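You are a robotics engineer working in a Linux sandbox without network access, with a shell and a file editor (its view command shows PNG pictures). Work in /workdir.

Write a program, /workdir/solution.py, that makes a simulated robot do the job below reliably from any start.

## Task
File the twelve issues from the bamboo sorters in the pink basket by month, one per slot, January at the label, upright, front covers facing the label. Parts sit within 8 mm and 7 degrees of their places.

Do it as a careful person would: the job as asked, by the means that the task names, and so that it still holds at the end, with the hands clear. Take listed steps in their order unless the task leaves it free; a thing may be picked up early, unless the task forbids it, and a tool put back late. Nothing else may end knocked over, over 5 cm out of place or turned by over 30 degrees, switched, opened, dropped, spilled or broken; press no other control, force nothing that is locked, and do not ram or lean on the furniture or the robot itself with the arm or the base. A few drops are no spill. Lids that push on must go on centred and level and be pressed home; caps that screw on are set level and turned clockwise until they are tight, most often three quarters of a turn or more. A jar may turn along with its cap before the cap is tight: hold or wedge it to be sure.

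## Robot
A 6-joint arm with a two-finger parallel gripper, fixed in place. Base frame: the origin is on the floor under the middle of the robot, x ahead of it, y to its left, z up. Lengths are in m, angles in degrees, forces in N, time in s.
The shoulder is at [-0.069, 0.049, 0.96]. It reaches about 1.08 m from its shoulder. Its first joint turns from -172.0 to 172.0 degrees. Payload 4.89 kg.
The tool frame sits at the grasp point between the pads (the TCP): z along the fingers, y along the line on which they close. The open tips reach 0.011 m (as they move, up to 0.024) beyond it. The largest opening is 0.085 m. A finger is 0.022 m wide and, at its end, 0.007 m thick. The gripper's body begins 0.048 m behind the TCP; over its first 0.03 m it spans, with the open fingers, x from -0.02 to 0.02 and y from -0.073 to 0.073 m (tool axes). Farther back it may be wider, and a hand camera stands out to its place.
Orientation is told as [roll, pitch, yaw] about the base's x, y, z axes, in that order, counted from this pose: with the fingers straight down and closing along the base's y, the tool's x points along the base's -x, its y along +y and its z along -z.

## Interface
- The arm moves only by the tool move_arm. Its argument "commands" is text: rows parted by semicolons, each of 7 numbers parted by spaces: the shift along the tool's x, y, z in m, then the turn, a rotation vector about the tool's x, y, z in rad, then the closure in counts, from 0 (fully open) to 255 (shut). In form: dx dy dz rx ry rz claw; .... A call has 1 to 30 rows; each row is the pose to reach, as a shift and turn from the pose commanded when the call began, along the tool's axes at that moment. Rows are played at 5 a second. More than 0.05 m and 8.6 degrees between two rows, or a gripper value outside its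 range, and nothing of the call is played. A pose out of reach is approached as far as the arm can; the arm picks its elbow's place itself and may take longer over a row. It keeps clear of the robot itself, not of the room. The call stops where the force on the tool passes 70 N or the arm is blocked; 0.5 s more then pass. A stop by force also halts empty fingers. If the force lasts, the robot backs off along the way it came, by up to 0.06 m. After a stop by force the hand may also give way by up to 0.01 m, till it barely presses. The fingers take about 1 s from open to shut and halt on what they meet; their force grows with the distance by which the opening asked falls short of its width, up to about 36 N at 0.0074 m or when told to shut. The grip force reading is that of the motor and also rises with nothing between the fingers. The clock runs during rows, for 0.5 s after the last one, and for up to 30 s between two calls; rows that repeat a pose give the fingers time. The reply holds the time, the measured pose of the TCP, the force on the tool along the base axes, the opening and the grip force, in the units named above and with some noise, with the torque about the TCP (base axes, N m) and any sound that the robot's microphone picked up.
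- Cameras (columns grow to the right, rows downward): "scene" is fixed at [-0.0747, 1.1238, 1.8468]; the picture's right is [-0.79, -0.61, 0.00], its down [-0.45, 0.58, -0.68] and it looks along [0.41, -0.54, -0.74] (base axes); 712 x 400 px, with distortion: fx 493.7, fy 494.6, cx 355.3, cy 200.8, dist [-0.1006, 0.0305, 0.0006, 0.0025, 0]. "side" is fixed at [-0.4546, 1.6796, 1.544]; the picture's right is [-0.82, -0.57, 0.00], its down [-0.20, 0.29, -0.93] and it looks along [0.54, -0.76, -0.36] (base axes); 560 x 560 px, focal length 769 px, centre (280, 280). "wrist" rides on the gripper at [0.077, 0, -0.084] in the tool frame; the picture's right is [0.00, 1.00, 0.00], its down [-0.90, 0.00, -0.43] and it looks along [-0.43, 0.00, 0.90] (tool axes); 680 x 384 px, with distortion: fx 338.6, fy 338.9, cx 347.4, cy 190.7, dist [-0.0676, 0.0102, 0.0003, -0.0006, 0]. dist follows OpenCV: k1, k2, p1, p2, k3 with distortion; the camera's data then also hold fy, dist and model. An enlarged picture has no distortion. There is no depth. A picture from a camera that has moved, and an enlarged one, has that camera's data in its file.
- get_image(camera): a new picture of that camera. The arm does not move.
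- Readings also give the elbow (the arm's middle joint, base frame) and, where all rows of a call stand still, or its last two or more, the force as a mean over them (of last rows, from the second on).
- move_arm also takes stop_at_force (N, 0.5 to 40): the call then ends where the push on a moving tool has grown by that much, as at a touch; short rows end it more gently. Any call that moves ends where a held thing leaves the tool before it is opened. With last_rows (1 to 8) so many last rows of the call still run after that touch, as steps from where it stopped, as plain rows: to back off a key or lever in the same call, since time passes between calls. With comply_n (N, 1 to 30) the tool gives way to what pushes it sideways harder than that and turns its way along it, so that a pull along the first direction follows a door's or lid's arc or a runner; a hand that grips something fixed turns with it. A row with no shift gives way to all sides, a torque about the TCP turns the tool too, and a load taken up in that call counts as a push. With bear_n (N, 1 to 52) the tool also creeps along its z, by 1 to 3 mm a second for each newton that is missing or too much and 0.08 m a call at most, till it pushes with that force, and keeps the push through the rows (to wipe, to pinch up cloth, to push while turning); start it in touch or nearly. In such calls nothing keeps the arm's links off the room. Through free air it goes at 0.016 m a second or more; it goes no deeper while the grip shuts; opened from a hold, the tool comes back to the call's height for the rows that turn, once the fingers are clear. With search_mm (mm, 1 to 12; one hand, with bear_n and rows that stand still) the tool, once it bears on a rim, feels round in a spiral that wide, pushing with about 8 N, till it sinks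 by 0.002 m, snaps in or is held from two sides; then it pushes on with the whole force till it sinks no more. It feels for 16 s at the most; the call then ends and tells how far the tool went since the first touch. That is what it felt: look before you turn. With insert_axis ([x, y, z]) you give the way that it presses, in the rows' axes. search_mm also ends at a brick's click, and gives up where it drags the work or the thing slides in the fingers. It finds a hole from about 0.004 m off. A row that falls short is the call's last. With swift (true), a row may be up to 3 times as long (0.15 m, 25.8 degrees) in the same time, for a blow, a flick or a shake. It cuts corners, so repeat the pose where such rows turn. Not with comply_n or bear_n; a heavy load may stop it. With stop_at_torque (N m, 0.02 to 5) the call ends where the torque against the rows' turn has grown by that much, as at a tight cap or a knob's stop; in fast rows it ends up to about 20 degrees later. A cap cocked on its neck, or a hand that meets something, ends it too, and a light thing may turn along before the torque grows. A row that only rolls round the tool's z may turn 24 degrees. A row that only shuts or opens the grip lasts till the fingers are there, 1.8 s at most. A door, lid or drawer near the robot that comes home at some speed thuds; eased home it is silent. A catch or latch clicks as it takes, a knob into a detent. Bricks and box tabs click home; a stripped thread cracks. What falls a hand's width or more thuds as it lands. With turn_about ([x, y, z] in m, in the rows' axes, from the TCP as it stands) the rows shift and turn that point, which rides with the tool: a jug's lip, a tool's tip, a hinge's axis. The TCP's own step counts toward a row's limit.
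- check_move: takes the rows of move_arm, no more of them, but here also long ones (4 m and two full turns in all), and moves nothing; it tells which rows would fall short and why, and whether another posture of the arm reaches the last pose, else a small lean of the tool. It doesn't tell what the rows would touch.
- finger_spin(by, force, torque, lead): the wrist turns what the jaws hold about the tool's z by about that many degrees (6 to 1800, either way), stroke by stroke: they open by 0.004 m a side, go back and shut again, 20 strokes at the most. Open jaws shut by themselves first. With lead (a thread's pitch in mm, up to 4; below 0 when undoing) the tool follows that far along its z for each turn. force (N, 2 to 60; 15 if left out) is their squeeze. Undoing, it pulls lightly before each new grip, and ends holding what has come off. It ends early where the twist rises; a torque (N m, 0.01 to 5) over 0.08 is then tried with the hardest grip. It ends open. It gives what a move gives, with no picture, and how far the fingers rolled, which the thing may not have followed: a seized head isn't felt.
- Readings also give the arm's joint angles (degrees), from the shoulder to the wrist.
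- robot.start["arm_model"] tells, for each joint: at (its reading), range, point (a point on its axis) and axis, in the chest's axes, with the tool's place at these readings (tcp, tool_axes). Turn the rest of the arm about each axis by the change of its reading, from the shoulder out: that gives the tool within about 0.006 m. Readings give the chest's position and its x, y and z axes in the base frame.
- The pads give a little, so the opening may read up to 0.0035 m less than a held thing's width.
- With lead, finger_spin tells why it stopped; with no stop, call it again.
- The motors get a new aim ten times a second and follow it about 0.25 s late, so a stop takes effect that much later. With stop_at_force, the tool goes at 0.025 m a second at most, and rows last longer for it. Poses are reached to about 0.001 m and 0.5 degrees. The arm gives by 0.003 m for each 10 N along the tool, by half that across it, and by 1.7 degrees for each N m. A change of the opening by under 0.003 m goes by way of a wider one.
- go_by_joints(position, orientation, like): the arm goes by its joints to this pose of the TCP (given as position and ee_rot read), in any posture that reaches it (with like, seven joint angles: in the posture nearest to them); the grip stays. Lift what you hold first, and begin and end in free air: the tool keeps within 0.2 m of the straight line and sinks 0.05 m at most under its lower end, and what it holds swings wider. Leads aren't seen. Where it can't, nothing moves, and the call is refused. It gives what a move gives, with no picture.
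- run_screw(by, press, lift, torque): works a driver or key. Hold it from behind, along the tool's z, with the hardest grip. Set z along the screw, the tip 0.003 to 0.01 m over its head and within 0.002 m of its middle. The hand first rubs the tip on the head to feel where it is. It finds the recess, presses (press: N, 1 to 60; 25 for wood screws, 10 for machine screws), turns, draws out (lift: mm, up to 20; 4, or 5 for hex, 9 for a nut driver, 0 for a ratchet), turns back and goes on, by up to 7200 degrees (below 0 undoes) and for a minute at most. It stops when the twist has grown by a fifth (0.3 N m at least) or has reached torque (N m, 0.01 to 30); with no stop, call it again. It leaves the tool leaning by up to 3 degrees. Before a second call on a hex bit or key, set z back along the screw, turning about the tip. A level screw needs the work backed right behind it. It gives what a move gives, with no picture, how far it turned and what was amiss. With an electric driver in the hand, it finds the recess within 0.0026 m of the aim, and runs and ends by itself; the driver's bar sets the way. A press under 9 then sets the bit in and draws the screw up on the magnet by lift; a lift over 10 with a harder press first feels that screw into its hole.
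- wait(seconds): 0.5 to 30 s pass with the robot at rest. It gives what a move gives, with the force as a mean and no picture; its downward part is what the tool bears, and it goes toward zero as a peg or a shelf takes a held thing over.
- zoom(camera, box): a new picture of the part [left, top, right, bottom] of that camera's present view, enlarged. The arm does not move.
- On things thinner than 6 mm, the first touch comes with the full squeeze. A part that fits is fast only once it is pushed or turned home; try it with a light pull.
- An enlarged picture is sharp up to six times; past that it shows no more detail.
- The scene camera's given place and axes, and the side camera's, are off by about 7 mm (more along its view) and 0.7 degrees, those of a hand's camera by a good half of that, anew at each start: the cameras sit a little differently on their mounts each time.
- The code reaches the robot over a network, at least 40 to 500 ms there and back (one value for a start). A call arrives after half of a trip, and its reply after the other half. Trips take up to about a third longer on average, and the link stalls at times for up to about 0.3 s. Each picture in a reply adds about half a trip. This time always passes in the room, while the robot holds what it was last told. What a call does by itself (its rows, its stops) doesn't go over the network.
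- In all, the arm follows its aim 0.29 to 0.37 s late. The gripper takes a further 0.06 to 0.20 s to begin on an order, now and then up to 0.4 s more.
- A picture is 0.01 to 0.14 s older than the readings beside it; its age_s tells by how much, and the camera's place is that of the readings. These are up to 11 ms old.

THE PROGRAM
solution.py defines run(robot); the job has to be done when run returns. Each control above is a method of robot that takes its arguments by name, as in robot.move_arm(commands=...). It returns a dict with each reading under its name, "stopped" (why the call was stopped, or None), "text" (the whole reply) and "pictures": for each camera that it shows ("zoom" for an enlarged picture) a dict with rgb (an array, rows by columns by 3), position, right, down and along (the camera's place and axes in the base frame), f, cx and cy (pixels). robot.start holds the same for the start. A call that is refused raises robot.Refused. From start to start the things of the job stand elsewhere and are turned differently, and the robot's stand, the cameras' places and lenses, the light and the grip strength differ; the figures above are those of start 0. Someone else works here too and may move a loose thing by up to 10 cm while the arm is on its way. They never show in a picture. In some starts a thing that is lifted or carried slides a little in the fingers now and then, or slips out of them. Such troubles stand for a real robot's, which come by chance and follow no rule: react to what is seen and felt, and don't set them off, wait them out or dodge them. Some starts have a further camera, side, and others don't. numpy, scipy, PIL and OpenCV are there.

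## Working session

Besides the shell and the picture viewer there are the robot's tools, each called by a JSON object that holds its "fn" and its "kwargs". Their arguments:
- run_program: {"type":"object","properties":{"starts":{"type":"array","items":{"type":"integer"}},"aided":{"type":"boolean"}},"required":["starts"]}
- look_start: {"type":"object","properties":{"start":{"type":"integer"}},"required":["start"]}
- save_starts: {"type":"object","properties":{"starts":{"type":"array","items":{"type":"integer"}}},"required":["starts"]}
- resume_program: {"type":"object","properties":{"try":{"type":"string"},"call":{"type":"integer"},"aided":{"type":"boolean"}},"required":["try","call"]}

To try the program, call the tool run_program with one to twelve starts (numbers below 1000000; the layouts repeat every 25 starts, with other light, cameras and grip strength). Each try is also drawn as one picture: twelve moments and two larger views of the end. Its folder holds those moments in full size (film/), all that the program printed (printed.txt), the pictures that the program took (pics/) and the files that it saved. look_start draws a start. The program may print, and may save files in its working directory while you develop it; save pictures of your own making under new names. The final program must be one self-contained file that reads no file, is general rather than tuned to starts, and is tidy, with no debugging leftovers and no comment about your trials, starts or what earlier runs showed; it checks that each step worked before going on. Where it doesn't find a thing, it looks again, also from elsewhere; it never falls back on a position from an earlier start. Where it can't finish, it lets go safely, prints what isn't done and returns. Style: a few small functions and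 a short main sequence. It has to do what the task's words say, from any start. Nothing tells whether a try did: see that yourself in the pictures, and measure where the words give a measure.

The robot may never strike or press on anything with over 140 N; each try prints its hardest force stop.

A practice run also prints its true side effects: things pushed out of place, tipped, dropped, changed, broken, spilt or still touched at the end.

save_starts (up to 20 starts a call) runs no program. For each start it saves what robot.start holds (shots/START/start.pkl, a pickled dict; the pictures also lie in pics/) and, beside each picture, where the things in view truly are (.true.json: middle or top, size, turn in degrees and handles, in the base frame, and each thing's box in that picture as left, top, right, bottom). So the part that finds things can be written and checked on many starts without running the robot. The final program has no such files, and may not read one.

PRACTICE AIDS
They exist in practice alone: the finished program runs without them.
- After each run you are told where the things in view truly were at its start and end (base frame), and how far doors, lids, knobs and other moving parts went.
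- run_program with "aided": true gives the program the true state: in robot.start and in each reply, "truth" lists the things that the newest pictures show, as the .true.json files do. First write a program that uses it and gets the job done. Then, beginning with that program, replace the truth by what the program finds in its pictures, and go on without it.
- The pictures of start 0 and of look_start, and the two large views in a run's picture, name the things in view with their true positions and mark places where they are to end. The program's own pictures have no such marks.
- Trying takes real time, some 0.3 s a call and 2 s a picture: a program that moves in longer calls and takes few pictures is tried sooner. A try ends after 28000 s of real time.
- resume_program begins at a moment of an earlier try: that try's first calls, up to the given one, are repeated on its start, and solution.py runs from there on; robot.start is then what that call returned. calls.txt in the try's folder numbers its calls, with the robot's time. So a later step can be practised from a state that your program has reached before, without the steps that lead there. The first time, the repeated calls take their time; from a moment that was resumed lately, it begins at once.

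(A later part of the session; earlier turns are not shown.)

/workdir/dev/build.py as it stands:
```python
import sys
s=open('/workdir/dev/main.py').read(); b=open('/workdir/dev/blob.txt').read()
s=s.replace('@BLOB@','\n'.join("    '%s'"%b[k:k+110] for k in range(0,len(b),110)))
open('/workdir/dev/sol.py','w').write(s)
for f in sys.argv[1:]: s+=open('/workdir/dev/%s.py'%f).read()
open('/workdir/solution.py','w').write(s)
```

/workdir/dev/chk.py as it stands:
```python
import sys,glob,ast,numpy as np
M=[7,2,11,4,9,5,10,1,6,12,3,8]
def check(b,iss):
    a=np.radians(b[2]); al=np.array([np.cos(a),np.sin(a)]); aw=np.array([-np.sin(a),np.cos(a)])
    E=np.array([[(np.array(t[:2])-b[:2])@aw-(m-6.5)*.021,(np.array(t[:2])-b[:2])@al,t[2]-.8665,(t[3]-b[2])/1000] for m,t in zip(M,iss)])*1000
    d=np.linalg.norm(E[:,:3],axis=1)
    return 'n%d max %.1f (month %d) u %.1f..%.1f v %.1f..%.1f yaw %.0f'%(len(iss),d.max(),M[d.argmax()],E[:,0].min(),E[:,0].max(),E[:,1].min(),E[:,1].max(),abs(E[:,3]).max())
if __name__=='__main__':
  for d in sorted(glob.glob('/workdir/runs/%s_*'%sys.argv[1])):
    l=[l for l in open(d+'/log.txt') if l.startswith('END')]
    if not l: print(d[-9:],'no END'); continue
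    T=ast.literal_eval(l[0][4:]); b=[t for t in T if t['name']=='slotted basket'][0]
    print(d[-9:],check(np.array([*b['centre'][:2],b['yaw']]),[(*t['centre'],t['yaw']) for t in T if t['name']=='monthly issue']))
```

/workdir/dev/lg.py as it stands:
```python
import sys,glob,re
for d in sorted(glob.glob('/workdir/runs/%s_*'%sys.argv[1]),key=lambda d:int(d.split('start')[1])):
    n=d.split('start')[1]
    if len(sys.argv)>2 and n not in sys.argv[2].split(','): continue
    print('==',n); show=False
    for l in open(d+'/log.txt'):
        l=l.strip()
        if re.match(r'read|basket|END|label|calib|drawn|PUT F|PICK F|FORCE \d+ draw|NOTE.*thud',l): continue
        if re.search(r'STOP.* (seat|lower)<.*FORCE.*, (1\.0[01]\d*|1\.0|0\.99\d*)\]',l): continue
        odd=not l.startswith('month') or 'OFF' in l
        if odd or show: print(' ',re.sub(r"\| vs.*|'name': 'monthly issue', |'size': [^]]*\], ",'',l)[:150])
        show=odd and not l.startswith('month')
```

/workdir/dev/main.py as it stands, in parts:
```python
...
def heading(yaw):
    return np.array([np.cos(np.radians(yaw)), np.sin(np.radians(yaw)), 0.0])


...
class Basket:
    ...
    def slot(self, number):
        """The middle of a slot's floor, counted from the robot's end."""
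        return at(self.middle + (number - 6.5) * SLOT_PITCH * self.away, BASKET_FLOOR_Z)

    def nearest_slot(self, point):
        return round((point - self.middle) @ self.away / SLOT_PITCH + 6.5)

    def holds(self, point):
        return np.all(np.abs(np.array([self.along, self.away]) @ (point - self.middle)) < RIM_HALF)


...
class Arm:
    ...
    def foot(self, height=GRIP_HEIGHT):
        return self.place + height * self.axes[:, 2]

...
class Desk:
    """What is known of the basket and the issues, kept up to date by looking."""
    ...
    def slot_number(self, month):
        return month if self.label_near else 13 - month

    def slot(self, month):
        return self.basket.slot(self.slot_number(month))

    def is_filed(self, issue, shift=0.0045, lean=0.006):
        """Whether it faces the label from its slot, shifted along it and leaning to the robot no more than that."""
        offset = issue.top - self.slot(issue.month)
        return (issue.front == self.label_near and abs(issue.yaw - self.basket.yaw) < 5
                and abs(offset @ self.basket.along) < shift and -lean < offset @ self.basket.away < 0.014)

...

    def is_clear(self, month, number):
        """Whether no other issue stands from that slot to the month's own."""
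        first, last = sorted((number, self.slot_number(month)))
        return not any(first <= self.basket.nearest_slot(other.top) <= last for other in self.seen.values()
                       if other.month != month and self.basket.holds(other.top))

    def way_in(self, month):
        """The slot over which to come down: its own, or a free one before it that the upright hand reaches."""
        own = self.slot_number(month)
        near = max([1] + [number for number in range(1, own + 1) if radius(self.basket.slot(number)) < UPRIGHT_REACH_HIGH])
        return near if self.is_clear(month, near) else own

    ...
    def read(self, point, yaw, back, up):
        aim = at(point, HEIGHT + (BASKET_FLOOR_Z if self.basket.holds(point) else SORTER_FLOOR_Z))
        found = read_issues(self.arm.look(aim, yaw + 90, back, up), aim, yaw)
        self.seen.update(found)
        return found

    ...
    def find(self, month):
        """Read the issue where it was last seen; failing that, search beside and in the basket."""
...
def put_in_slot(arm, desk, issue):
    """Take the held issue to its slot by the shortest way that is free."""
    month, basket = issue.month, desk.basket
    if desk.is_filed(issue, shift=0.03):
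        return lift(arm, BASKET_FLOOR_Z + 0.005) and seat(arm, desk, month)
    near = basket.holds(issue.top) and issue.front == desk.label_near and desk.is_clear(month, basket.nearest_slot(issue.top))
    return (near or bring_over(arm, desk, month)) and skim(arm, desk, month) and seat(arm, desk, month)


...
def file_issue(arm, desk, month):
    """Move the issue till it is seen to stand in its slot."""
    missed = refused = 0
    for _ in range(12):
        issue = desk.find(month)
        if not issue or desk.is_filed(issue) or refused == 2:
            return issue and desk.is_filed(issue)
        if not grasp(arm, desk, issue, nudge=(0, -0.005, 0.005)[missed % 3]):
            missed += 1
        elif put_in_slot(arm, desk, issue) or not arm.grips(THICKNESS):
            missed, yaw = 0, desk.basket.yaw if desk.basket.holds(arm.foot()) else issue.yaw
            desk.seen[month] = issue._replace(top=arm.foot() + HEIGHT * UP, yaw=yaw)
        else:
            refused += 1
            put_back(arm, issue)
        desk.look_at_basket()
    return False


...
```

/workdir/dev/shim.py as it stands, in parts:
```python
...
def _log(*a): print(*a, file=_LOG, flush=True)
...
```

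{"fn": "run_program", "kwargs": {"starts": [125,126,127,128,129,130,131,132,133,134,135,136], "aided": true}}

```text
start 125: the program ran to its end; ended at 906 s after 419 calls; force stops 0; side effects: none; picture: runs/016_start125/film.png
truly, at the start (base frame, m): slotted basket middle [0.552, 0.54, 0.769], turned -42.0 degrees; monthly issue middle [0.233, 0.66, 0.87], turned -41.0 degrees; monthly issue middle [0.258, 0.683, 0.87], turned -41.0 degrees; monthly issue middle [0.28, 0.709, 0.87], turned 139.0 degrees; monthly issue middle [0.3, 0.737, 0.87], turned 139.0 degrees; monthly issue middle [0.327, 0.758, 0.87], turned -41.0 degrees; monthly issue middle [0.347, 0.786, 0.87], turned -41.0 degrees; monthly issue middle [0.628, 0.243, 0.87], turned -49.0 degrees; monthly issue middle [0.654, 0.266, 0.87], turned -49.0 degrees; monthly issue middle [0.684, 0.283, 0.87], turned 131.0 degrees; monthly issue middle [0.709, 0.306, 0.87], turned -49.0 degrees; monthly issue middle [0.735, 0.328, 0.87], turned -49.0 degrees; monthly issue middle [0.758, 0.353, 0.87], turned -49.0 degrees; bamboo sorter middle [0.294, 0.724, 0.757], turned -41.0 degrees
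truly, at the end (base frame, m): slotted basket middle [0.552, 0.54, 0.769], turned -42.0 degrees; monthly issue middle [0.56, 0.55, 0.866], turned -42.0 degrees; monthly issue middle [0.49, 0.472, 0.867], turned -42.0 degrees; monthly issue middle [0.617, 0.613, 0.866], turned -42.0 degrees; monthly issue middle [0.518, 0.505, 0.866], turned -42.0 degrees; monthly issue middle [0.589, 0.582, 0.866], turned -42.0 degrees; monthly issue middle [0.531, 0.52, 0.866], turned -42.0 degrees; monthly issue middle [0.603, 0.598, 0.866], turned -42.0 degrees; monthly issue middle [0.475, 0.453, 0.866], turned -42.0 degrees; monthly issue middle [0.545, 0.536, 0.867], turned -42.0 degrees; monthly issue middle [0.632, 0.627, 0.867], turned -42.0 degrees; monthly issue middle [0.505, 0.487, 0.866], turned -42.0 degrees; monthly issue middle [0.575, 0.566, 0.866], turned -42.0 degrees
truly, parts that move: parcel scale tare button slides from 0 (shut) to 2 (open) mm: -0 at the start, -0 to -0 on the way, -0 at the end; front half of issue eighteen turns from 0 (shut) to 178 (open) degrees: -0 at the start, -0 to -0 on the way, -0 at the end
All twelve are filed.

start 126: the program ran to its end; ended at 977 s after 424 calls; force stops 0; side effects: none; picture: runs/016_start126/film.png
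truly, at the start (base frame, m): slotted basket middle [0.598, 0.541, 0.769], turned -48.0 degrees; monthly issue middle [0.312, 0.653, 0.87], turned -40.0 degrees; monthly issue middle [0.337, 0.677, 0.87], turned -40.0 degrees; monthly issue middle [0.358, 0.703, 0.87], turned 140.0 degrees; monthly issue middle [0.378, 0.731, 0.87], turned 140.0 degrees; monthly issue middle [0.405, 0.753, 0.87], turned -40.0 degrees; monthly issue middle [0.424, 0.781, 0.87], turned -40.0 degrees; monthly issue middle [0.72, 0.252, 0.87], turned -36.0 degrees; monthly issue middle [0.74, 0.279, 0.87], turned -36.0 degrees; monthly issue middle [0.764, 0.303, 0.87], turned 144.0 degrees; monthly issue middle [0.784, 0.331, 0.87], turned -36.0 degrees; monthly issue middle [0.804, 0.359, 0.87], turned -36.0 degrees; monthly issue middle [0.821, 0.388, 0.87], turned -36.0 degrees; bamboo sorter middle [0.77, 0.316, 0.757], turned -36.0 degrees
truly, at the end (base frame, m): slotted basket middle [0.593, 0.541, 0.769], turned -48.0 degrees; monthly issue middle [0.603, 0.55, 0.866], turned -48.0 degrees; monthly issue middle [0.526, 0.479, 0.866], turned -48.0 degrees; monthly issue middle [0.665, 0.607, 0.866], turned -48.0 degrees; monthly issue middle [0.557, 0.506, 0.867], turned -48.0 degrees; monthly issue middle [0.633, 0.579, 0.866], turned -48.0 degrees; monthly issue middle [0.57, 0.522, 0.867], turned -48.0 degrees; monthly issue middle [0.65, 0.591, 0.867], turned -48.0 degrees; monthly issue middle [0.506, 0.463, 0.866], turned -48.0 degrees; monthly issue middle [0.587, 0.536, 0.866], turned -48.0 degrees; monthly issue middle [0.68, 0.621, 0.866], turned -48.0 degrees; monthly issue middle [0.54, 0.494, 0.866], turned -48.0 degrees; monthly issue middle [0.617, 0.565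, 0.867], turned -48.0 degrees
truly, parts that move: parcel scale tare button slides from 0 (shut) to 2 (open) mm: -0 at the start, -0 to -0 on the way, -0 at the end; front half of issue eighteen turns from 0 (shut) to 178 (open) degrees: -0 at the start, -0 to -0 on the way, -0 at the end
All twelve are filed.

start 127: the program ran to its end; ended at 970 s after 431 calls; force stops 0; side effects: none; picture: runs/016_start127/film.png
truly, at the start (base frame, m): slotted basket middle [0.54, 0.514, 0.769], turned -46.0 degrees; monthly issue middle [0.256, 0.636, 0.87], turned -50.0 degrees; monthly issue middle [0.284, 0.655, 0.87], turned -50.0 degrees; monthly issue middle [0.31, 0.677, 0.87], turned 130.0 degrees; monthly issue middle [0.334, 0.702, 0.87], turned 130.0 degrees; monthly issue middle [0.363, 0.719, 0.87], turned -50.0 degrees; monthly issue middle [0.387, 0.743, 0.87], turned -50.0 degrees; monthly issue middle [0.674, 0.219, 0.87], turned -43.0 degrees; monthly issue middle [0.697, 0.244, 0.87], turned -43.0 degrees; monthly issue middle [0.724, 0.265, 0.87], turned 137.0 degrees; monthly issue middle [0.747, 0.29, 0.87], turned -43.0 degrees; monthly issue middle [0.77, 0.315, 0.87], turned -43.0 degrees; monthly issue middle [0.791, 0.342, 0.87], turned -43.0 degrees
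truly, at the end (base frame, m): slotted basket middle [0.54, 0.514, 0.769], turned -46.0 degrees; monthly issue middle [0.55, 0.523, 0.866], turned -46.0 degrees; monthly issue middle [0.475, 0.449, 0.867], turned -46.0 degrees; monthly issue middle [0.611, 0.582, 0.866], turned -46.0 degrees; monthly issue middle [0.505, 0.479, 0.866], turned -46.0 degrees; monthly issue middle [0.58, 0.553, 0.866], turned -46.0 degrees; monthly issue middle [0.521, 0.494, 0.866], turned -46.0 degrees; monthly issue middle [0.595, 0.567, 0.866], turned -46.0 degrees; monthly issue middle [0.456, 0.433, 0.866], turned -46.0 degrees; monthly issue middle [0.535, 0.508, 0.866], turned -46.0 degrees; monthly issue middle [0.625, 0.598, 0.866], turned -46.0 degrees; monthly issue middle [0.489, 0.461, 0.866], turned -45.0 degrees; monthly issue middle [0.565, 0.538, 0.867], turned -46.0 degrees
truly, parts that move: parcel scale tare button slides from 0 (shut) to 2 (open) mm: -0 at the start, -0 to -0 on the way, -0 at the end; front half of issue eighteen turns from 0 (shut) to 178 (open) degrees: -0 at the start, -0 to -0 on the way, -0 at the end
All twelve are filed.

start 128: the program ran to its end; ended at 921 s after 419 calls; force stops 0; side effects: none; picture: runs/016_start128/film.png
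truly, at the start (base frame, m): slotted basket middle [0.605, 0.478, 0.769], turned -46.0 degrees; monthly issue middle [0.303, 0.593, 0.87], turned -50.0 degrees; monthly issue middle [0.331, 0.613, 0.87], turned -50.0 degrees; monthly issue middle [0.357, 0.634, 0.87], turned 130.0 degrees; monthly issue middle [0.381, 0.658, 0.87], turned 130.0 degrees; monthly issue middle [0.411, 0.676, 0.87], turned -50.0 degrees; monthly issue middle [0.435, 0.7, 0.87], turned -50.0 degrees; monthly issue middle [0.702, 0.177, 0.87], turned -39.0 degrees; monthly issue middle [0.724, 0.203, 0.87], turned -39.0 degrees; monthly issue middle [0.75, 0.225, 0.87], turned 141.0 degrees; monthly issue middle [0.771, 0.252, 0.87], turned -39.0 degrees; monthly issue middle [0.793, 0.278, 0.87], turned -39.0 degrees; monthly issue middle [0.812, 0.306, 0.87], turned -39.0 degrees
truly, at the end (base frame, m): slotted basket middle [0.605, 0.478, 0.769], turned -46.0 degrees; monthly issue middle [0.615, 0.488, 0.866], turned -46.0 degrees; monthly issue middle [0.54, 0.414, 0.866], turned -46.0 degrees; monthly issue middle [0.674, 0.548, 0.866], turned -46.0 degrees; monthly issue middle [0.569, 0.445, 0.866], turned -46.0 degrees; monthly issue middle [0.646, 0.516, 0.866], turned -46.0 degrees; monthly issue middle [0.585, 0.458, 0.866], turned -46.0 degrees; monthly issue middle [0.661, 0.531, 0.866], turned -46.0 degrees; monthly issue middle [0.522, 0.396, 0.866], turned -46.0 degrees; monthly issue middle [0.599, 0.474, 0.866], turned -46.0 degrees; monthly issue middle [0.691, 0.56, 0.866], turned -46.0 degrees; monthly issue middle [0.556, 0.428, 0.866], turned -46.0 degrees; monthly issue middle [0.63, 0.502, 0.866], turned -46.0 degrees
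truly, parts that move: parcel scale tare button slides from 0 (shut) to 2 (open) mm: -0 at the start, -0 to -0 on the way, -0 at the end; front half of issue eighteen turns from 0 (shut) to 178 (open) degrees: -0 at the start, -0 to -0 on the way, -0 at the end
All twelve are filed.

start 129: the program ran to its end; ended at 1061 s after 427 calls; force stops 0; side effects: none; picture: runs/016_start129/film.png
truly, at the start (base frame, m): slotted basket middle [0.664, 0.527, 0.769], turned -46.0 degrees; monthly issue middle [0.349, 0.615, 0.87], turned -45.0 degrees; monthly issue middle [0.375, 0.637, 0.87], turned -45.0 degrees; monthly issue middle [0.399, 0.661, 0.87], turned 135.0 degrees; monthly issue middle [0.421, 0.687, 0.87], turned 135.0 degrees; monthly issue middle [0.449, 0.707, 0.87], turned -45.0 degrees; monthly issue middle [0.471, 0.733, 0.87], turned -45.0 degrees; monthly issue middle [0.761, 0.209, 0.87], turned -35.0 degrees; monthly issue middle [0.781, 0.237, 0.87], turned -35.0 degrees; monthly issue middle [0.805, 0.261, 0.87], turned 145.0 degrees; monthly issue middle [0.825, 0.289, 0.87], turned -35.0 degrees; monthly issue middle [0.844, 0.317, 0.87], turned -35.0 degrees; monthly issue middle [0.861, 0.347, 0.87], turned -35.0 degrees
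truly, at the end (base frame, m): slotted basket middle [0.661, 0.525, 0.769], turned -45.0 degrees; monthly issue middle [0.67, 0.535, 0.867], turned -45.0 degrees; monthly issue middle [0.597, 0.459, 0.867], turned -45.0 degrees; monthly issue middle [0.729, 0.594, 0.867], turned -45.0 degrees; monthly issue middle [0.626, 0.49, 0.866], turned -45.0 degrees; monthly issue middle [0.7, 0.565, 0.866], turned -45.0 degrees; monthly issue middle [0.64, 0.506, 0.866], turned -45.0 degrees; monthly issue middle [0.714, 0.58, 0.866], turned -45.0 degrees; monthly issue middle [0.58, 0.442, 0.866], turned -45.0 degrees; monthly issue middle [0.654, 0.52, 0.867], turned -45.0 degrees; monthly issue middle [0.745, 0.609, 0.866], turned -45.0 degrees; monthly issue middle [0.611, 0.475, 0.866], turned -45.0 degrees; monthly issue middle [0.686, 0.548, 0.867], turned -45.0 degrees
truly, parts that move: parcel scale tare button slides from 0 (shut) to 2 (open) mm: -0 at the start, -0 to -0 on the way, -0 at the end; front half of issue eighteen turns from 0 (shut) to 178 (open) degrees: -0 at the start, -0 to -0 on the way, -0 at the end
All twelve are filed.

start 130: the program ran to its end; ended at 986 s after 400 calls; force stops 0; side effects: none; picture: runs/016_start130/film.png
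truly, at the start (base frame, m): slotted basket middle [0.443, 0.552, 0.769], turned -50.0 degrees; monthly issue middle [0.162, 0.66, 0.87], turned -42.0 degrees; monthly issue middle [0.187, 0.683, 0.87], turned -42.0 degrees; monthly issue middle [0.21, 0.708, 0.87], turned 138.0 degrees; monthly issue middle [0.231, 0.735, 0.87], turned 138.0 degrees; monthly issue middle [0.258, 0.756, 0.87], turned -42.0 degrees; monthly issue middle [0.279, 0.783, 0.87], turned -42.0 degrees; monthly issue middle [0.589, 0.231, 0.87], turned -40.0 degrees; monthly issue middle [0.611, 0.258, 0.87], turned -40.0 degrees; monthly issue middle [0.637, 0.28, 0.87], turned 140.0 degrees; monthly issue middle [0.659, 0.306, 0.87], turned -40.0 degrees; monthly issue middle [0.681, 0.332, 0.87], turned -40.0 degrees; monthly issue middle [0.701, 0.36, 0.87], turned -40.0 degrees; bamboo sorter middle [0.644, 0.292, 0.757], turned -40.0 degrees
truly, at the end (base frame, m): slotted basket middle [0.443, 0.552, 0.769], turned -50.0 degrees; monthly issue middle [0.454, 0.561, 0.866], turned -50.0 degrees; monthly issue middle [0.373, 0.494, 0.866], turned -50.0 degrees; monthly issue middle [0.516, 0.617, 0.866], turned -50.0 degrees; monthly issue middle [0.403, 0.522, 0.866], turned -50.0 degrees; monthly issue middle [0.485, 0.588, 0.866], turned -50.0 degrees; monthly issue middle [0.421, 0.533, 0.867], turned -50.0 degrees; monthly issue middle [0.502, 0.601, 0.866], turned -50.0 degrees; monthly issue middle [0.354, 0.477, 0.866], turned -50.0 degrees; monthly issue middle [0.436, 0.548, 0.867], turned -50.0 degrees; monthly issue middle [0.534, 0.628, 0.866], turned -50.0 degrees; monthly issue middle [0.39, 0.506, 0.866], turned -50.0 degrees; monthly issue middle [0.469,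 0.575, 0.867], turned -50.0 degrees
truly, parts that move: parcel scale tare button slides from 0 (shut) to 2 (open) mm: -0 at the start, -0 to -0 on the way, -0 at the end; front half of issue eighteen turns from 0 (shut) to 178 (open) degrees: -0 at the start, -0 to -0 on the way, -0 at the end
All twelve are filed.

start 131: the program ran to its end; ended at 957 s after 416 calls; force stops 0; side effects: none; picture: runs/016_start131/film.png
truly, at the start (base frame, m): slotted basket middle [0.583, 0.526, 0.769], turned -48.0 degrees; monthly issue middle [0.309, 0.655, 0.87], turned -36.0 degrees; monthly issue middle [0.331, 0.681, 0.87], turned -36.0 degrees; monthly issue middle [0.351, 0.709, 0.87], turned 144.0 degrees; monthly issue middle [0.368, 0.738, 0.87], turned 144.0 degrees; monthly issue middle [0.393, 0.762, 0.87], turned -36.0 degrees; monthly issue middle [0.41, 0.792, 0.87], turned -36.0 degrees; monthly issue middle [0.692, 0.246, 0.87], turned -45.0 degrees; monthly issue middle [0.716, 0.27, 0.87], turned -45.0 degrees; monthly issue middle [0.744, 0.29, 0.87], turned 135.0 degrees; monthly issue middle [0.768, 0.314, 0.87], turned -45.0 degrees; monthly issue middle [0.792, 0.338, 0.87], turned -45.0 degrees; monthly issue middle [0.814, 0.364, 0.87], turned -45.0 degrees; bamboo sorter middle [0.752, 0.302, 0.757], turned -45.0 degrees
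truly, at the end (base frame, m): slotted basket middle [0.583, 0.526, 0.769], turned -48.0 degrees; monthly issue middle [0.592, 0.535, 0.867], turned -47.0 degrees; monthly issue middle [0.515, 0.465, 0.866], turned -48.0 degrees; monthly issue middle [0.651, 0.591, 0.866], turned -47.0 degrees; monthly issue middle [0.548, 0.492, 0.866], turned -48.0 degrees; monthly issue middle [0.625, 0.564, 0.866], turned -48.0 degrees; monthly issue middle [0.563, 0.506, 0.866], turned -48.0 degrees; monthly issue middle [0.637, 0.575, 0.866], turned -47.0 degrees; monthly issue middle [0.497, 0.449, 0.866], turned -48.0 degrees; monthly issue middle [0.577, 0.521, 0.867], turned -48.0 degrees; monthly issue middle [0.667, 0.604, 0.866], turned -47.0 degrees; monthly issue middle [0.53, 0.48, 0.866], turned -48.0 degrees; monthly issue middle [0.608, 0.549, 0.867], turned -48.0 degrees
truly, parts that move: parcel scale tare button slides from 0 (shut) to 2 (open) mm: -0 at the start, -0 to -0 on the way, -0 at the end; front half of issue eighteen turns from 0 (shut) to 178 (open) degrees: -0 at the start, -0 to -0 on the way, -0 at the end
All twelve are filed.

start 132: the program ran to its end; ended at 858 s after 409 calls; force stops 0; side effects: none; picture: runs/016_start132/film.png
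truly, at the start (base frame, m): slotted basket middle [0.483, 0.512, 0.769], turned -44.0 degrees; monthly issue middle [0.201, 0.622, 0.87], turned -49.0 degrees; monthly issue middle [0.229, 0.642, 0.87], turned -49.0 degrees; monthly issue middle [0.254, 0.664, 0.87], turned 131.0 degrees; monthly issue middle [0.278, 0.689, 0.87], turned 131.0 degrees; monthly issue middle [0.308, 0.706, 0.87], turned -49.0 degrees; monthly issue middle [0.332, 0.731, 0.87], turned -49.0 degrees; monthly issue middle [0.58, 0.239, 0.87], turned -44.0 degrees; monthly issue middle [0.604, 0.263, 0.87], turned -44.0 degrees; monthly issue middle [0.632, 0.284, 0.87], turned 136.0 degrees; monthly issue middle [0.655, 0.308, 0.87], turned -44.0 degrees; monthly issue middle [0.679, 0.332, 0.87], turned -44.0 degrees; monthly issue middle [0.701, 0.359, 0.87], turned -44.0 degrees; bamboo sorter middle [0.27, 0.678, 0.757], turned -49.0 degrees
truly, at the end (base frame, m): slotted basket middle [0.483, 0.512, 0.769], turned -44.0 degrees; monthly issue middle [0.493, 0.522, 0.866], turned -44.0 degrees; monthly issue middle [0.42, 0.447, 0.866], turned -44.0 degrees; monthly issue middle [0.551, 0.582, 0.866], turned -44.0 degrees; monthly issue middle [0.45, 0.476, 0.866], turned -44.0 degrees; monthly issue middle [0.523, 0.552, 0.866], turned -44.0 degrees; monthly issue middle [0.464, 0.491, 0.867], turned -44.0 degrees; monthly issue middle [0.538, 0.566, 0.867], turned -44.0 degrees; monthly issue middle [0.403, 0.428, 0.866], turned -44.0 degrees; monthly issue middle [0.478, 0.508, 0.866], turned -44.0 degrees; monthly issue middle [0.568, 0.596, 0.866], turned -44.0 degrees; monthly issue middle [0.434, 0.461, 0.867], turned -44.0 degrees; monthly issue middle [0.509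, 0.535, 0.867], turned -44.0 degrees
truly, parts that move: front half of issue eighteen turns from 0 (shut) to 178 (open) degrees: -0 at the start, -0 to -0 on the way, -0 at the end; parcel scale tare button slides from 0 (shut) to 2 (open) mm: -0 at the start, -0 to -0 on the way, -0 at the end
All twelve are filed.

start 133: the program ran to its end; ended at 1071 s after 424 calls; force stops 0; side effects: none; picture: runs/016_start133/film.png
truly, at the start (base frame, m): slotted basket middle [0.569, 0.6, 0.769], turned -43.0 degrees; monthly issue middle [0.278, 0.686, 0.87], turned -45.0 degrees; monthly issue middle [0.304, 0.708, 0.87], turned -45.0 degrees; monthly issue middle [0.328, 0.732, 0.87], turned 135.0 degrees; monthly issue middle [0.35, 0.758, 0.87], turned 135.0 degrees; monthly issue middle [0.378, 0.778, 0.87], turned -45.0 degrees; monthly issue middle [0.4, 0.804, 0.87], turned -45.0 degrees; monthly issue middle [0.663, 0.318, 0.87], turned -65.0 degrees; monthly issue middle [0.694, 0.333, 0.87], turned -65.0 degrees; monthly issue middle [0.727, 0.342, 0.87], turned 115.0 degrees; monthly issue middle [0.758, 0.357, 0.87], turned -65.0 degrees; monthly issue middle [0.789, 0.371, 0.87], turned -65.0 degrees; monthly issue middle [0.818, 0.388, 0.87], turned -65.0 degrees
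truly, at the end (base frame, m): slotted basket middle [0.569, 0.601, 0.769], turned -43.0 degrees; monthly issue middle [0.58, 0.608, 0.867], turned -43.0 degrees; monthly issue middle [0.505, 0.535, 0.866], turned -43.0 degrees; monthly issue middle [0.635, 0.673, 0.866], turned -43.0 degrees; monthly issue middle [0.535, 0.566, 0.866], turned -43.0 degrees; monthly issue middle [0.607, 0.641, 0.867], turned -43.0 degrees; monthly issue middle [0.549, 0.58, 0.866], turned -43.0 degrees; monthly issue middle [0.624, 0.655, 0.866], turned -43.0 degrees; monthly issue middle [0.492, 0.52, 0.866], turned -43.0 degrees; monthly issue middle [0.563, 0.597, 0.866], turned -43.0 degrees; monthly issue middle [0.652, 0.686, 0.866], turned -43.0 degrees; monthly issue middle [0.522, 0.55, 0.866], turned -43.0 degrees; monthly issue middle [0.594, 0.625, 0.867], turned -43.0 degrees
truly, parts that move: parcel scale tare button slides from 0 (shut) to 2 (open) mm: -0 at the start, -0 to -0 on the way, -0 at the end; front half of issue eighteen turns from 0 (shut) to 178 (open) degrees: -0 at the start, -0 to -0 on the way, -0 at the end
All twelve are filed.

start 134: the program ran to its end; ended at 1013 s after 401 calls; force stops 0; side effects: none; picture: runs/016_start134/film.png
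truly, at the start (base frame, m): slotted basket middle [0.61, 0.499, 0.769], turned -47.0 degrees; monthly issue middle [0.349, 0.615, 0.87], turned -45.0 degrees; monthly issue middle [0.375, 0.637, 0.87], turned -45.0 degrees; monthly issue middle [0.399, 0.661, 0.87], turned 135.0 degrees; monthly issue middle [0.421, 0.687, 0.87], turned 135.0 degrees; monthly issue middle [0.449, 0.707, 0.87], turned -45.0 degrees; monthly issue middle [0.471, 0.733, 0.87], turned -45.0 degrees; monthly issue middle [0.733, 0.236, 0.87], turned -49.0 degrees; monthly issue middle [0.759, 0.258, 0.87], turned -49.0 degrees; monthly issue middle [0.788, 0.275, 0.87], turned 131.0 degrees; monthly issue middle [0.814, 0.298, 0.87], turned -49.0 degrees; monthly issue middle [0.84, 0.32, 0.87], turned -49.0 degrees; monthly issue middle [0.864, 0.344, 0.87], turned -49.0 degrees; bamboo sorter middle [0.414, 0.675, 0.757], turned -45.0 degrees
truly, at the end (base frame, m): slotted basket middle [0.61, 0.499, 0.769], turned -47.0 degrees; monthly issue middle [0.62, 0.508, 0.866], turned -47.0 degrees; monthly issue middle [0.544, 0.436, 0.866], turned -47.0 degrees; monthly issue middle [0.679, 0.566, 0.867], turned -47.0 degrees; monthly issue middle [0.573, 0.466, 0.866], turned -47.0 degrees; monthly issue middle [0.65, 0.537, 0.866], turned -47.0 degrees; monthly issue middle [0.589, 0.478, 0.867], turned -47.0 degrees; monthly issue middle [0.665, 0.55, 0.867], turned -47.0 degrees; monthly issue middle [0.525, 0.42, 0.866], turned -47.0 degrees; monthly issue middle [0.604, 0.494, 0.866], turned -47.0 degrees; monthly issue middle [0.698, 0.578, 0.866], turned -47.0 degrees; monthly issue middle [0.559, 0.448, 0.867], turned -47.0 degrees; monthly issue middle [0.635, 0.523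, 0.866], turned -47.0 degrees
truly, parts that move: front half of issue eighteen turns from 0 (shut) to 178 (open) degrees: -0 at the start, -0 to -0 on the way, -0 at the end; parcel scale tare button slides from 0 (shut) to 2 (open) mm: -0 at the start, -0 to -0 on the way, -0 at the end
All twelve are filed.

start 135: the program ran to its end; ended at 1102 s after 491 calls; force stops 0; side effects: none; picture: runs/016_start135/film.png
truly, at the start (base frame, m): slotted basket middle [0.544, 0.578, 0.769], turned -37.0 degrees; monthly issue middle [0.228, 0.662, 0.87], turned -45.0 degrees; monthly issue middle [0.254, 0.684, 0.87], turned -45.0 degrees; monthly issue middle [0.278, 0.708, 0.87], turned 135.0 degrees; monthly issue middle [0.3, 0.734, 0.87], turned 135.0 degrees; monthly issue middle [0.328, 0.754, 0.87], turned -45.0 degrees; monthly issue middle [0.35, 0.78, 0.87], turned -45.0 degrees; monthly issue middle [0.647, 0.258, 0.87], turned -43.0 degrees; monthly issue middle [0.67, 0.283, 0.87], turned -43.0 degrees; monthly issue middle [0.698, 0.304, 0.87], turned 137.0 degrees; monthly issue middle [0.721, 0.329, 0.87], turned -43.0 degrees; monthly issue middle [0.744, 0.354, 0.87], turned -43.0 degrees; monthly issue middle [0.765, 0.381, 0.87], turned -43.0 degrees; bamboo sorter middle [0.292, 0.723, 0.757], turned -45.0 degrees
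truly, at the end (base frame, m): slotted basket middle [0.543, 0.573, 0.769], turned -37.0 degrees; monthly issue middle [0.553, 0.583, 0.867], turned -37.0 degrees; monthly issue middle [0.486, 0.501, 0.867], turned -37.0 degrees; monthly issue middle [0.6, 0.652, 0.866], turned -37.0 degrees; monthly issue middle [0.513, 0.534, 0.867], turned -37.0 degrees; monthly issue middle [0.577, 0.616, 0.867], turned -37.0 degrees; monthly issue middle [0.526, 0.55, 0.866], turned -37.0 degrees; monthly issue middle [0.588, 0.631, 0.866], turned -37.0 degrees; monthly issue middle [0.475, 0.483, 0.866], turned -37.0 degrees; monthly issue middle [0.538, 0.564, 0.866], turned -37.0 degrees; monthly issue middle [0.614, 0.667, 0.867], turned -37.0 degrees; monthly issue middle [0.501, 0.517, 0.866], turned -37.0 degrees; monthly issue middle [0.562, 0.598, 0.866], turned -37.0 degrees
truly, parts that move: parcel scale tare button slides from 0 (shut) to 2 (open) mm: -0 at the start, -0 to -0 on the way, -0 at the end; front half of issue eighteen turns from 0 (shut) to 178 (open) degrees: -0 at the start, -0 to -0 on the way, -0 at the end
All twelve are filed.

start 136: the program ran to its end; ended at 934 s after 400 calls; force stops 0; side effects: none; picture: runs/016_start136/film.png
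truly, at the start (base frame, m): slotted basket middle [0.508, 0.569, 0.769], turned -42.0 degrees; monthly issue middle [0.201, 0.694, 0.87], turned -39.0 degrees; monthly issue middle [0.225, 0.719, 0.87], turned -39.0 degrees; monthly issue middle [0.246, 0.745, 0.87], turned 141.0 degrees; monthly issue middle [0.265, 0.773, 0.87], turned 141.0 degrees; monthly issue middle [0.291, 0.796, 0.87], turned -39.0 degrees; monthly issue middle [0.311, 0.824, 0.87], turned -39.0 degrees; monthly issue middle [0.608, 0.278, 0.87], turned -43.0 degrees; monthly issue middle [0.632, 0.303, 0.87], turned -43.0 degrees; monthly issue middle [0.659, 0.324, 0.87], turned 137.0 degrees; monthly issue middle [0.683, 0.349, 0.87], turned -43.0 degrees; monthly issue middle [0.706, 0.373, 0.87], turned -43.0 degrees; monthly issue middle [0.727, 0.4, 0.87], turned -43.0 degrees
truly, at the end (base frame, m): slotted basket middle [0.508, 0.569, 0.769], turned -42.0 degrees; monthly issue middle [0.519, 0.578, 0.866], turned -42.0 degrees; monthly issue middle [0.446, 0.501, 0.866], turned -42.0 degrees; monthly issue middle [0.577, 0.639, 0.866], turned -42.0 degrees; monthly issue middle [0.477, 0.53, 0.867], turned -42.0 degrees; monthly issue middle [0.546, 0.609, 0.867], turned -42.0 degrees; monthly issue middle [0.489, 0.548, 0.866], turned -42.0 degrees; monthly issue middle [0.56, 0.626, 0.866], turned -42.0 degrees; monthly issue middle [0.431, 0.481, 0.866], turned -42.0 degrees; monthly issue middle [0.501, 0.558, 0.867], turned -42.0 degrees; monthly issue middle [0.586, 0.654, 0.866], turned -42.0 degrees; monthly issue middle [0.462, 0.515, 0.867], turned -42.0 degrees; monthly issue middle [0.533, 0.593, 0.866], turned -42.0 degrees
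truly, parts that move: front half of issue eighteen turns from 0 (shut) to 178 (open) degrees: -0 at the start, -0 to -0 on the way, -0 at the end; parcel scale tare button slides from 0 (shut) to 2 (open) mm: -0 at the start, -0 to -0 on the way, -0 at the end
All twelve are filed.
```

```bash
cd /workdir; python3 dev/chk.py 016; python3 dev/lg.py 016 | cut -c1-150; grep -h thud runs/016_*/log.txt | wc -l; echo; grep -H "basket [0-9]" runs/016_start*/log.txt | awk '{for(i=1;i<=NF;i++) if($i=="u"){u=$(i+1);v=$(i+3)}; if(u>3||u<-3||v>3||v<-3) print}' | cut -c1-140
```

```text
_start125 n12 max 4.2 (month 4) u -0.7..3.7 v -2.5..1.2 yaw 0
_start126 n12 max 3.5 (month 2) u -1.3..3.2 v -1.8..1.9 yaw 0
_start127 n12 max 4.3 (month 12) u -1.2..4.0 v -1.4..2.7 yaw 1
_start128 n12 max 4.5 (month 11) u -1.2..3.8 v -2.4..1.9 yaw 0
_start129 n12 max 3.5 (month 5) u -0.5..3.4 v -1.4..1.4 yaw 0
_start130 n12 max 4.3 (month 11) u -0.9..3.7 v -2.9..1.2 yaw 0
_start131 n12 max 4.2 (month 4) u -0.9..4.1 v -2.8..1.8 yaw 1
_start132 n12 max 4.9 (month 12) u -0.5..4.1 v -0.8..2.8 yaw 0
_start133 n12 max 4.9 (month 10) u 2.1..4.1 v -1.8..3.4 yaw 0
_start134 n12 max 3.6 (month 12) u -0.5..3.3 v -1.9..2.5 yaw 0
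_start135 n12 max 4.1 (month 7) u -0.1..3.5 v -2.2..2.0 yaw 0
_start136 n12 max 5.8 (month 11) u -2.4..3.7 v -0.6..4.4 yaw 0
== 125
  month 4 t659 f 0.83 IN u -0.6 v -4.6 yaw -0.1 OFF 
== 126
== 127
  STOP 126 298.2 lift<bring_over row 10: SLIP [0.3605, 0.7173, 1.1476] [-0.5, -0.2, 0.2] 0.0
  month 9 t315 f 0.74 
  STOP 202 467.8 lift<bring_over row 14: SLIP [0.2533, 0.6325, 1.2194] [-0.1, 0.6, -1.2] 0.0002
  month 7 t484 f 0.82 
== 128
  STOP 165 380.2 skim<put_in_slot row 4: SLIP [0.6262, 0.4989, 1.0886] [0.3, -0.4, 0.0] 0.0
  month 8 t397 f 0.73 IN u -14.6 v -3.6 yaw 0.6 OFF 
== 129
== 130
== 131
  STOP 306 716.7 lift<bring_over row 7: SLIP [0.7953, 0.339, 1.1007] [1.0, -0.6, -0.9] 0.0002
  month 3 t733 f 0.79 
== 132
  STOP 212 452.6 grasp<file_issue row 2: FORCE [0.6363, 0.2906, 1.0291] [0.8, -0.2, -0.2] 0.014
  month 6 t462 b 0.89 
== 133
== 134
== 135
  STOP 121 286.6 lift<bring_over row 7: SLIP [0.649, 0.2591, 1.1046] [-0.4, 0.0, 0.2] 0.0001
  month 10 t304 f 0.74 
  STOP 137 320.2 lift<bring_over row 8: SLIP [0.6488, 0.2613, 1.1228] [-0.3, -0.3, 0.1] 0.0001
  month 10 t338 f 0.81 
  STOP 213 495.7 lift<bring_over row 8: SLIP [0.7669, 0.3834, 1.1226] [-0.1, -0.3, -0.1] 0.0
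  month 8 t514 f 0.76 
  month 4 t843 f 0.84 IN u 8.7 v -4.8 yaw 0.2 OFF 
  sidestep -0.0025 nudge 0.000
  month 4 t873 f 0.85 IN u 0.0 v -0.3 yaw -0.1 ok 
== 136
1
```

```bash
cd /workdir; ls runs | cut -d_ -f1 | sort | uniq -c | tr '\n' ' '; echo; for r in 006 007 008 009 010 011 012 013 015 016; do grep -H -E "SLIP|held thing|thud" runs/${r}_*/log.txt 2>/dev/null | grep -v FAKE | grep -v "^.*NOTE.*xx" | sed 's/runs\///; s/\/log.txt: */ /' | cut -c1-110; done | grep -E "SLIP|held" | awk '{print $1,$3,$4,$5,$6,$7,$8,$9,$10,$11}'
```

```text
      1 002       1 003       1 004       1 005       1 006       6 007      12 008       3 009       6 010      12 011       8 012       1 013       1 014      12 015      12 016 
008_start27 carry stopped in row 8: the held thing left
008_start30 carry stopped in row 29: the held thing left
008_start9 insert stopped in row 10: the held thing left
008_start9 carry stopped in row 8: the held thing left
009_start10 carry stopped in row 3: the held thing left
009_start6 carry stopped in row 3: the held thing left
010_start26 79 210.8 pick_up g stopped in row 9: the
010_start26 111 302.2 pick_up g stopped in row 8: the
010_start26 183 508.4 pick_up g stopped in row 16: the
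010_start26 315 887.6 pick_up g stopped in row 7: the
010_start27 115 305.3 pick_up g stopped in row 9: the
010_start27 207 557.1 pick_up g stopped in row 14: the
010_start27 224 597.5 lower put_in_slot stopped in row 4: the
010_start27 269 696.0 pick_up g stopped in row 7: the
010_start27 432 1087.5 pick_up g stopped in row 7: the
010_start30 269 723.4 pick_up g stopped in row 11: the
010_start9 55 133.5 pick_up g stopped in row 11: the
010_start9 92 228.0 lower put_in_slot stopped in row 5: the
010_start9 399 1044.5 pick_up g stopped in row 8: the
010_start9 1107 3100.3 pick_up g stopped in row 9: the
010_start9 1466 4140.1 pick_up g stopped in row 7: the
010_start9 2623 7713.3 lower file_issue stopped in row 2: the
011_start51 135 331.2 pick_up g stopped in row 8: the
011_start52 85 164.4 carry put_in_slot stopped in row 3: the
011_start53 56 103.2 pick_up g stopped in row 13: the
011_start54 119 266.3 pick_up g stopped in row 17: the
011_start54 132 292.0 pick_up g stopped in row 7: the
011_start54 145 320.4 pick_up g stopped in row 17: the
011_start56 165 332.2 carry put_in_slot stopped in row 8: the
011_start61 36 82.0 pick_up g stopped in row 7: the
011_start61 145 332.5 pick_up g stopped in row 10: the
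012_start77 222 534.5 lift<bring_over row 12: SLIP [0.7279, 0.2686, 1.1805]
012_start77 277 655.2 lift<bring_over row 7: SLIP [0.383, 0.7422, 1.0994]
012_start85 303 644.5 lift<skim row 5: SLIP [0.5258, 0.5751, 1.0886]
015_start100 99 258.2 bring_over<put_in_slot row 2: SLIP [0.5237, 0.5098, 1.294]
015_start100 117 298.3 skim<put_in_slot row 4: SLIP [0.5719, 0.5647, 1.0886]
015_start100 218 545.3 bring_over<put_in_slot row 11: SLIP [0.5285, 0.5158, 1.1229]
015_start104 147 361.5 lift<bring_over row 8: SLIP [0.4474, 0.705, 1.1097]
015_start109 52 100.2 lift<bring_over row 8: SLIP [0.8152, 0.3008, 1.1057]
015_start109 96 204.0 set_claw<picture row 1: SLIP [0.557, 0.454, 1.3256]
015_start109 294 638.3 lift<bring_over row 8: SLIP [0.4644, 0.7229, 1.1119]
015_start109 307 669.0 lift<bring_over row 14: SLIP [0.4544, 0.702, 1.2174]
015_start109 320 699.8 lift<bring_over row 11: SLIP [0.4576, 0.7083, 1.1695]
015_start111 194 456.9 lift<bring_over row 8: SLIP [0.1988, 0.6933, 1.1043]
016_start127 126 298.2 lift<bring_over row 10: SLIP [0.3605, 0.7173, 1.1476]
016_start127 202 467.8 lift<bring_over row 14: SLIP [0.2533, 0.6325, 1.2194]
016_start128 165 380.2 skim<put_in_slot row 4: SLIP [0.6262, 0.4989, 1.0886]
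016_start131 306 716.7 lift<bring_over row 7: SLIP [0.7953, 0.339, 1.1007]
016_start135 121 286.6 lift<bring_over row 7: SLIP [0.649, 0.2591, 1.1046]
016_start135 137 320.2 lift<bring_over row 8: SLIP [0.6488, 0.2613, 1.1228]
016_start135 213 495.7 lift<bring_over row 8: SLIP [0.7669, 0.3834, 1.1226]
```

```bash
cd /workdir; cp dev/main.py dev/main_016.py; python3 - <<'E'
s=open('dev/main.py').read()
def rep(a,b,n=1):
    global s
    assert s.count(a)==n,(a,s.count(a))
    s=s.replace(a,b)
rep('''    def is_clear(self, month, number):
        """Whether no other issue stands from that slot to the month's own."""
        first, last = sorted((number, self.slot_number(month)))
        return not any(first <= self.basket.nearest_slot(other.top) <= last for other in self.seen.values()
                       if other.month != month and self.basket.holds(other.top))
''','''    def in_the_way(self, month, number):
        """The other months that stand from that slot to this month's own."""
        first, last = sorted((number, self.slot_number(month)))
        return [other.month for other in self.seen.values()
                if other.month != month and self.basket.holds(other.top) and first <= self.basket.nearest_slot(other.top) <= last]
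''')
rep("return near if self.is_clear(month, near) else own","return own if self.in_the_way(month, near) else near")
rep('''    near = basket.holds(issue.top) and issue.front == desk.label_near and desk.is_clear(month, basket.nearest_slot(issue.top))
''','''    near = (basket.holds(issue.top) and issue.front == desk.label_near
            and not desk.in_the_way(month, basket.nearest_slot(issue.top)))
''')
rep('''    """Move the issue till it is seen to stand in its slot."""''','''    """Move the issue, and before it any other that has its slot, till it is seen to stand there."""''')
rep('''            return issue and desk.is_filed(issue)
''','''            return issue and desk.is_filed(issue)
        intruders = [desk.find(other) for other in desk.in_the_way(month, desk.slot_number(month))]
        issue = next((other for other in intruders if other and not desk.is_filed(other)), issue)
''')
rep("desk.seen[month] = issue._replace(top=arm.foot()","desk.seen[issue.month] = issue._replace(top=arm.foot()")
open('dev/main.py','w').write(s)
E
cat > dev/fault2.py <<'E'


import random as _rd
_CAP = 1500
_find0 = Desk.find; _last = [0]
def _find2(desk, month):
    r = _find0(desk, month)
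    if r and not desk.basket.holds(r.top) and _last[0] != month and _rd.random() < 0.35:
        _last[0] = month
        u, v = (_rd.choice([-0.034, 0.034]), _rd.uniform(-0.02, 0.02)) if _rd.random() < 0.3 else heading(_rd.uniform(0, 360))[:2] * _rd.uniform(0.02, 0.1)
        _log('   SHIFT month %d u %.0f v %.0f' % (month, u * 1000, v * 1000))
        r = r._replace(top=r.top + u * heading(r.yaw + 90) + v * heading(r.yaw))
    return r
Desk.find = _find2
E
python3 dev/build.py shim fault2
```

```text
(no output)
```

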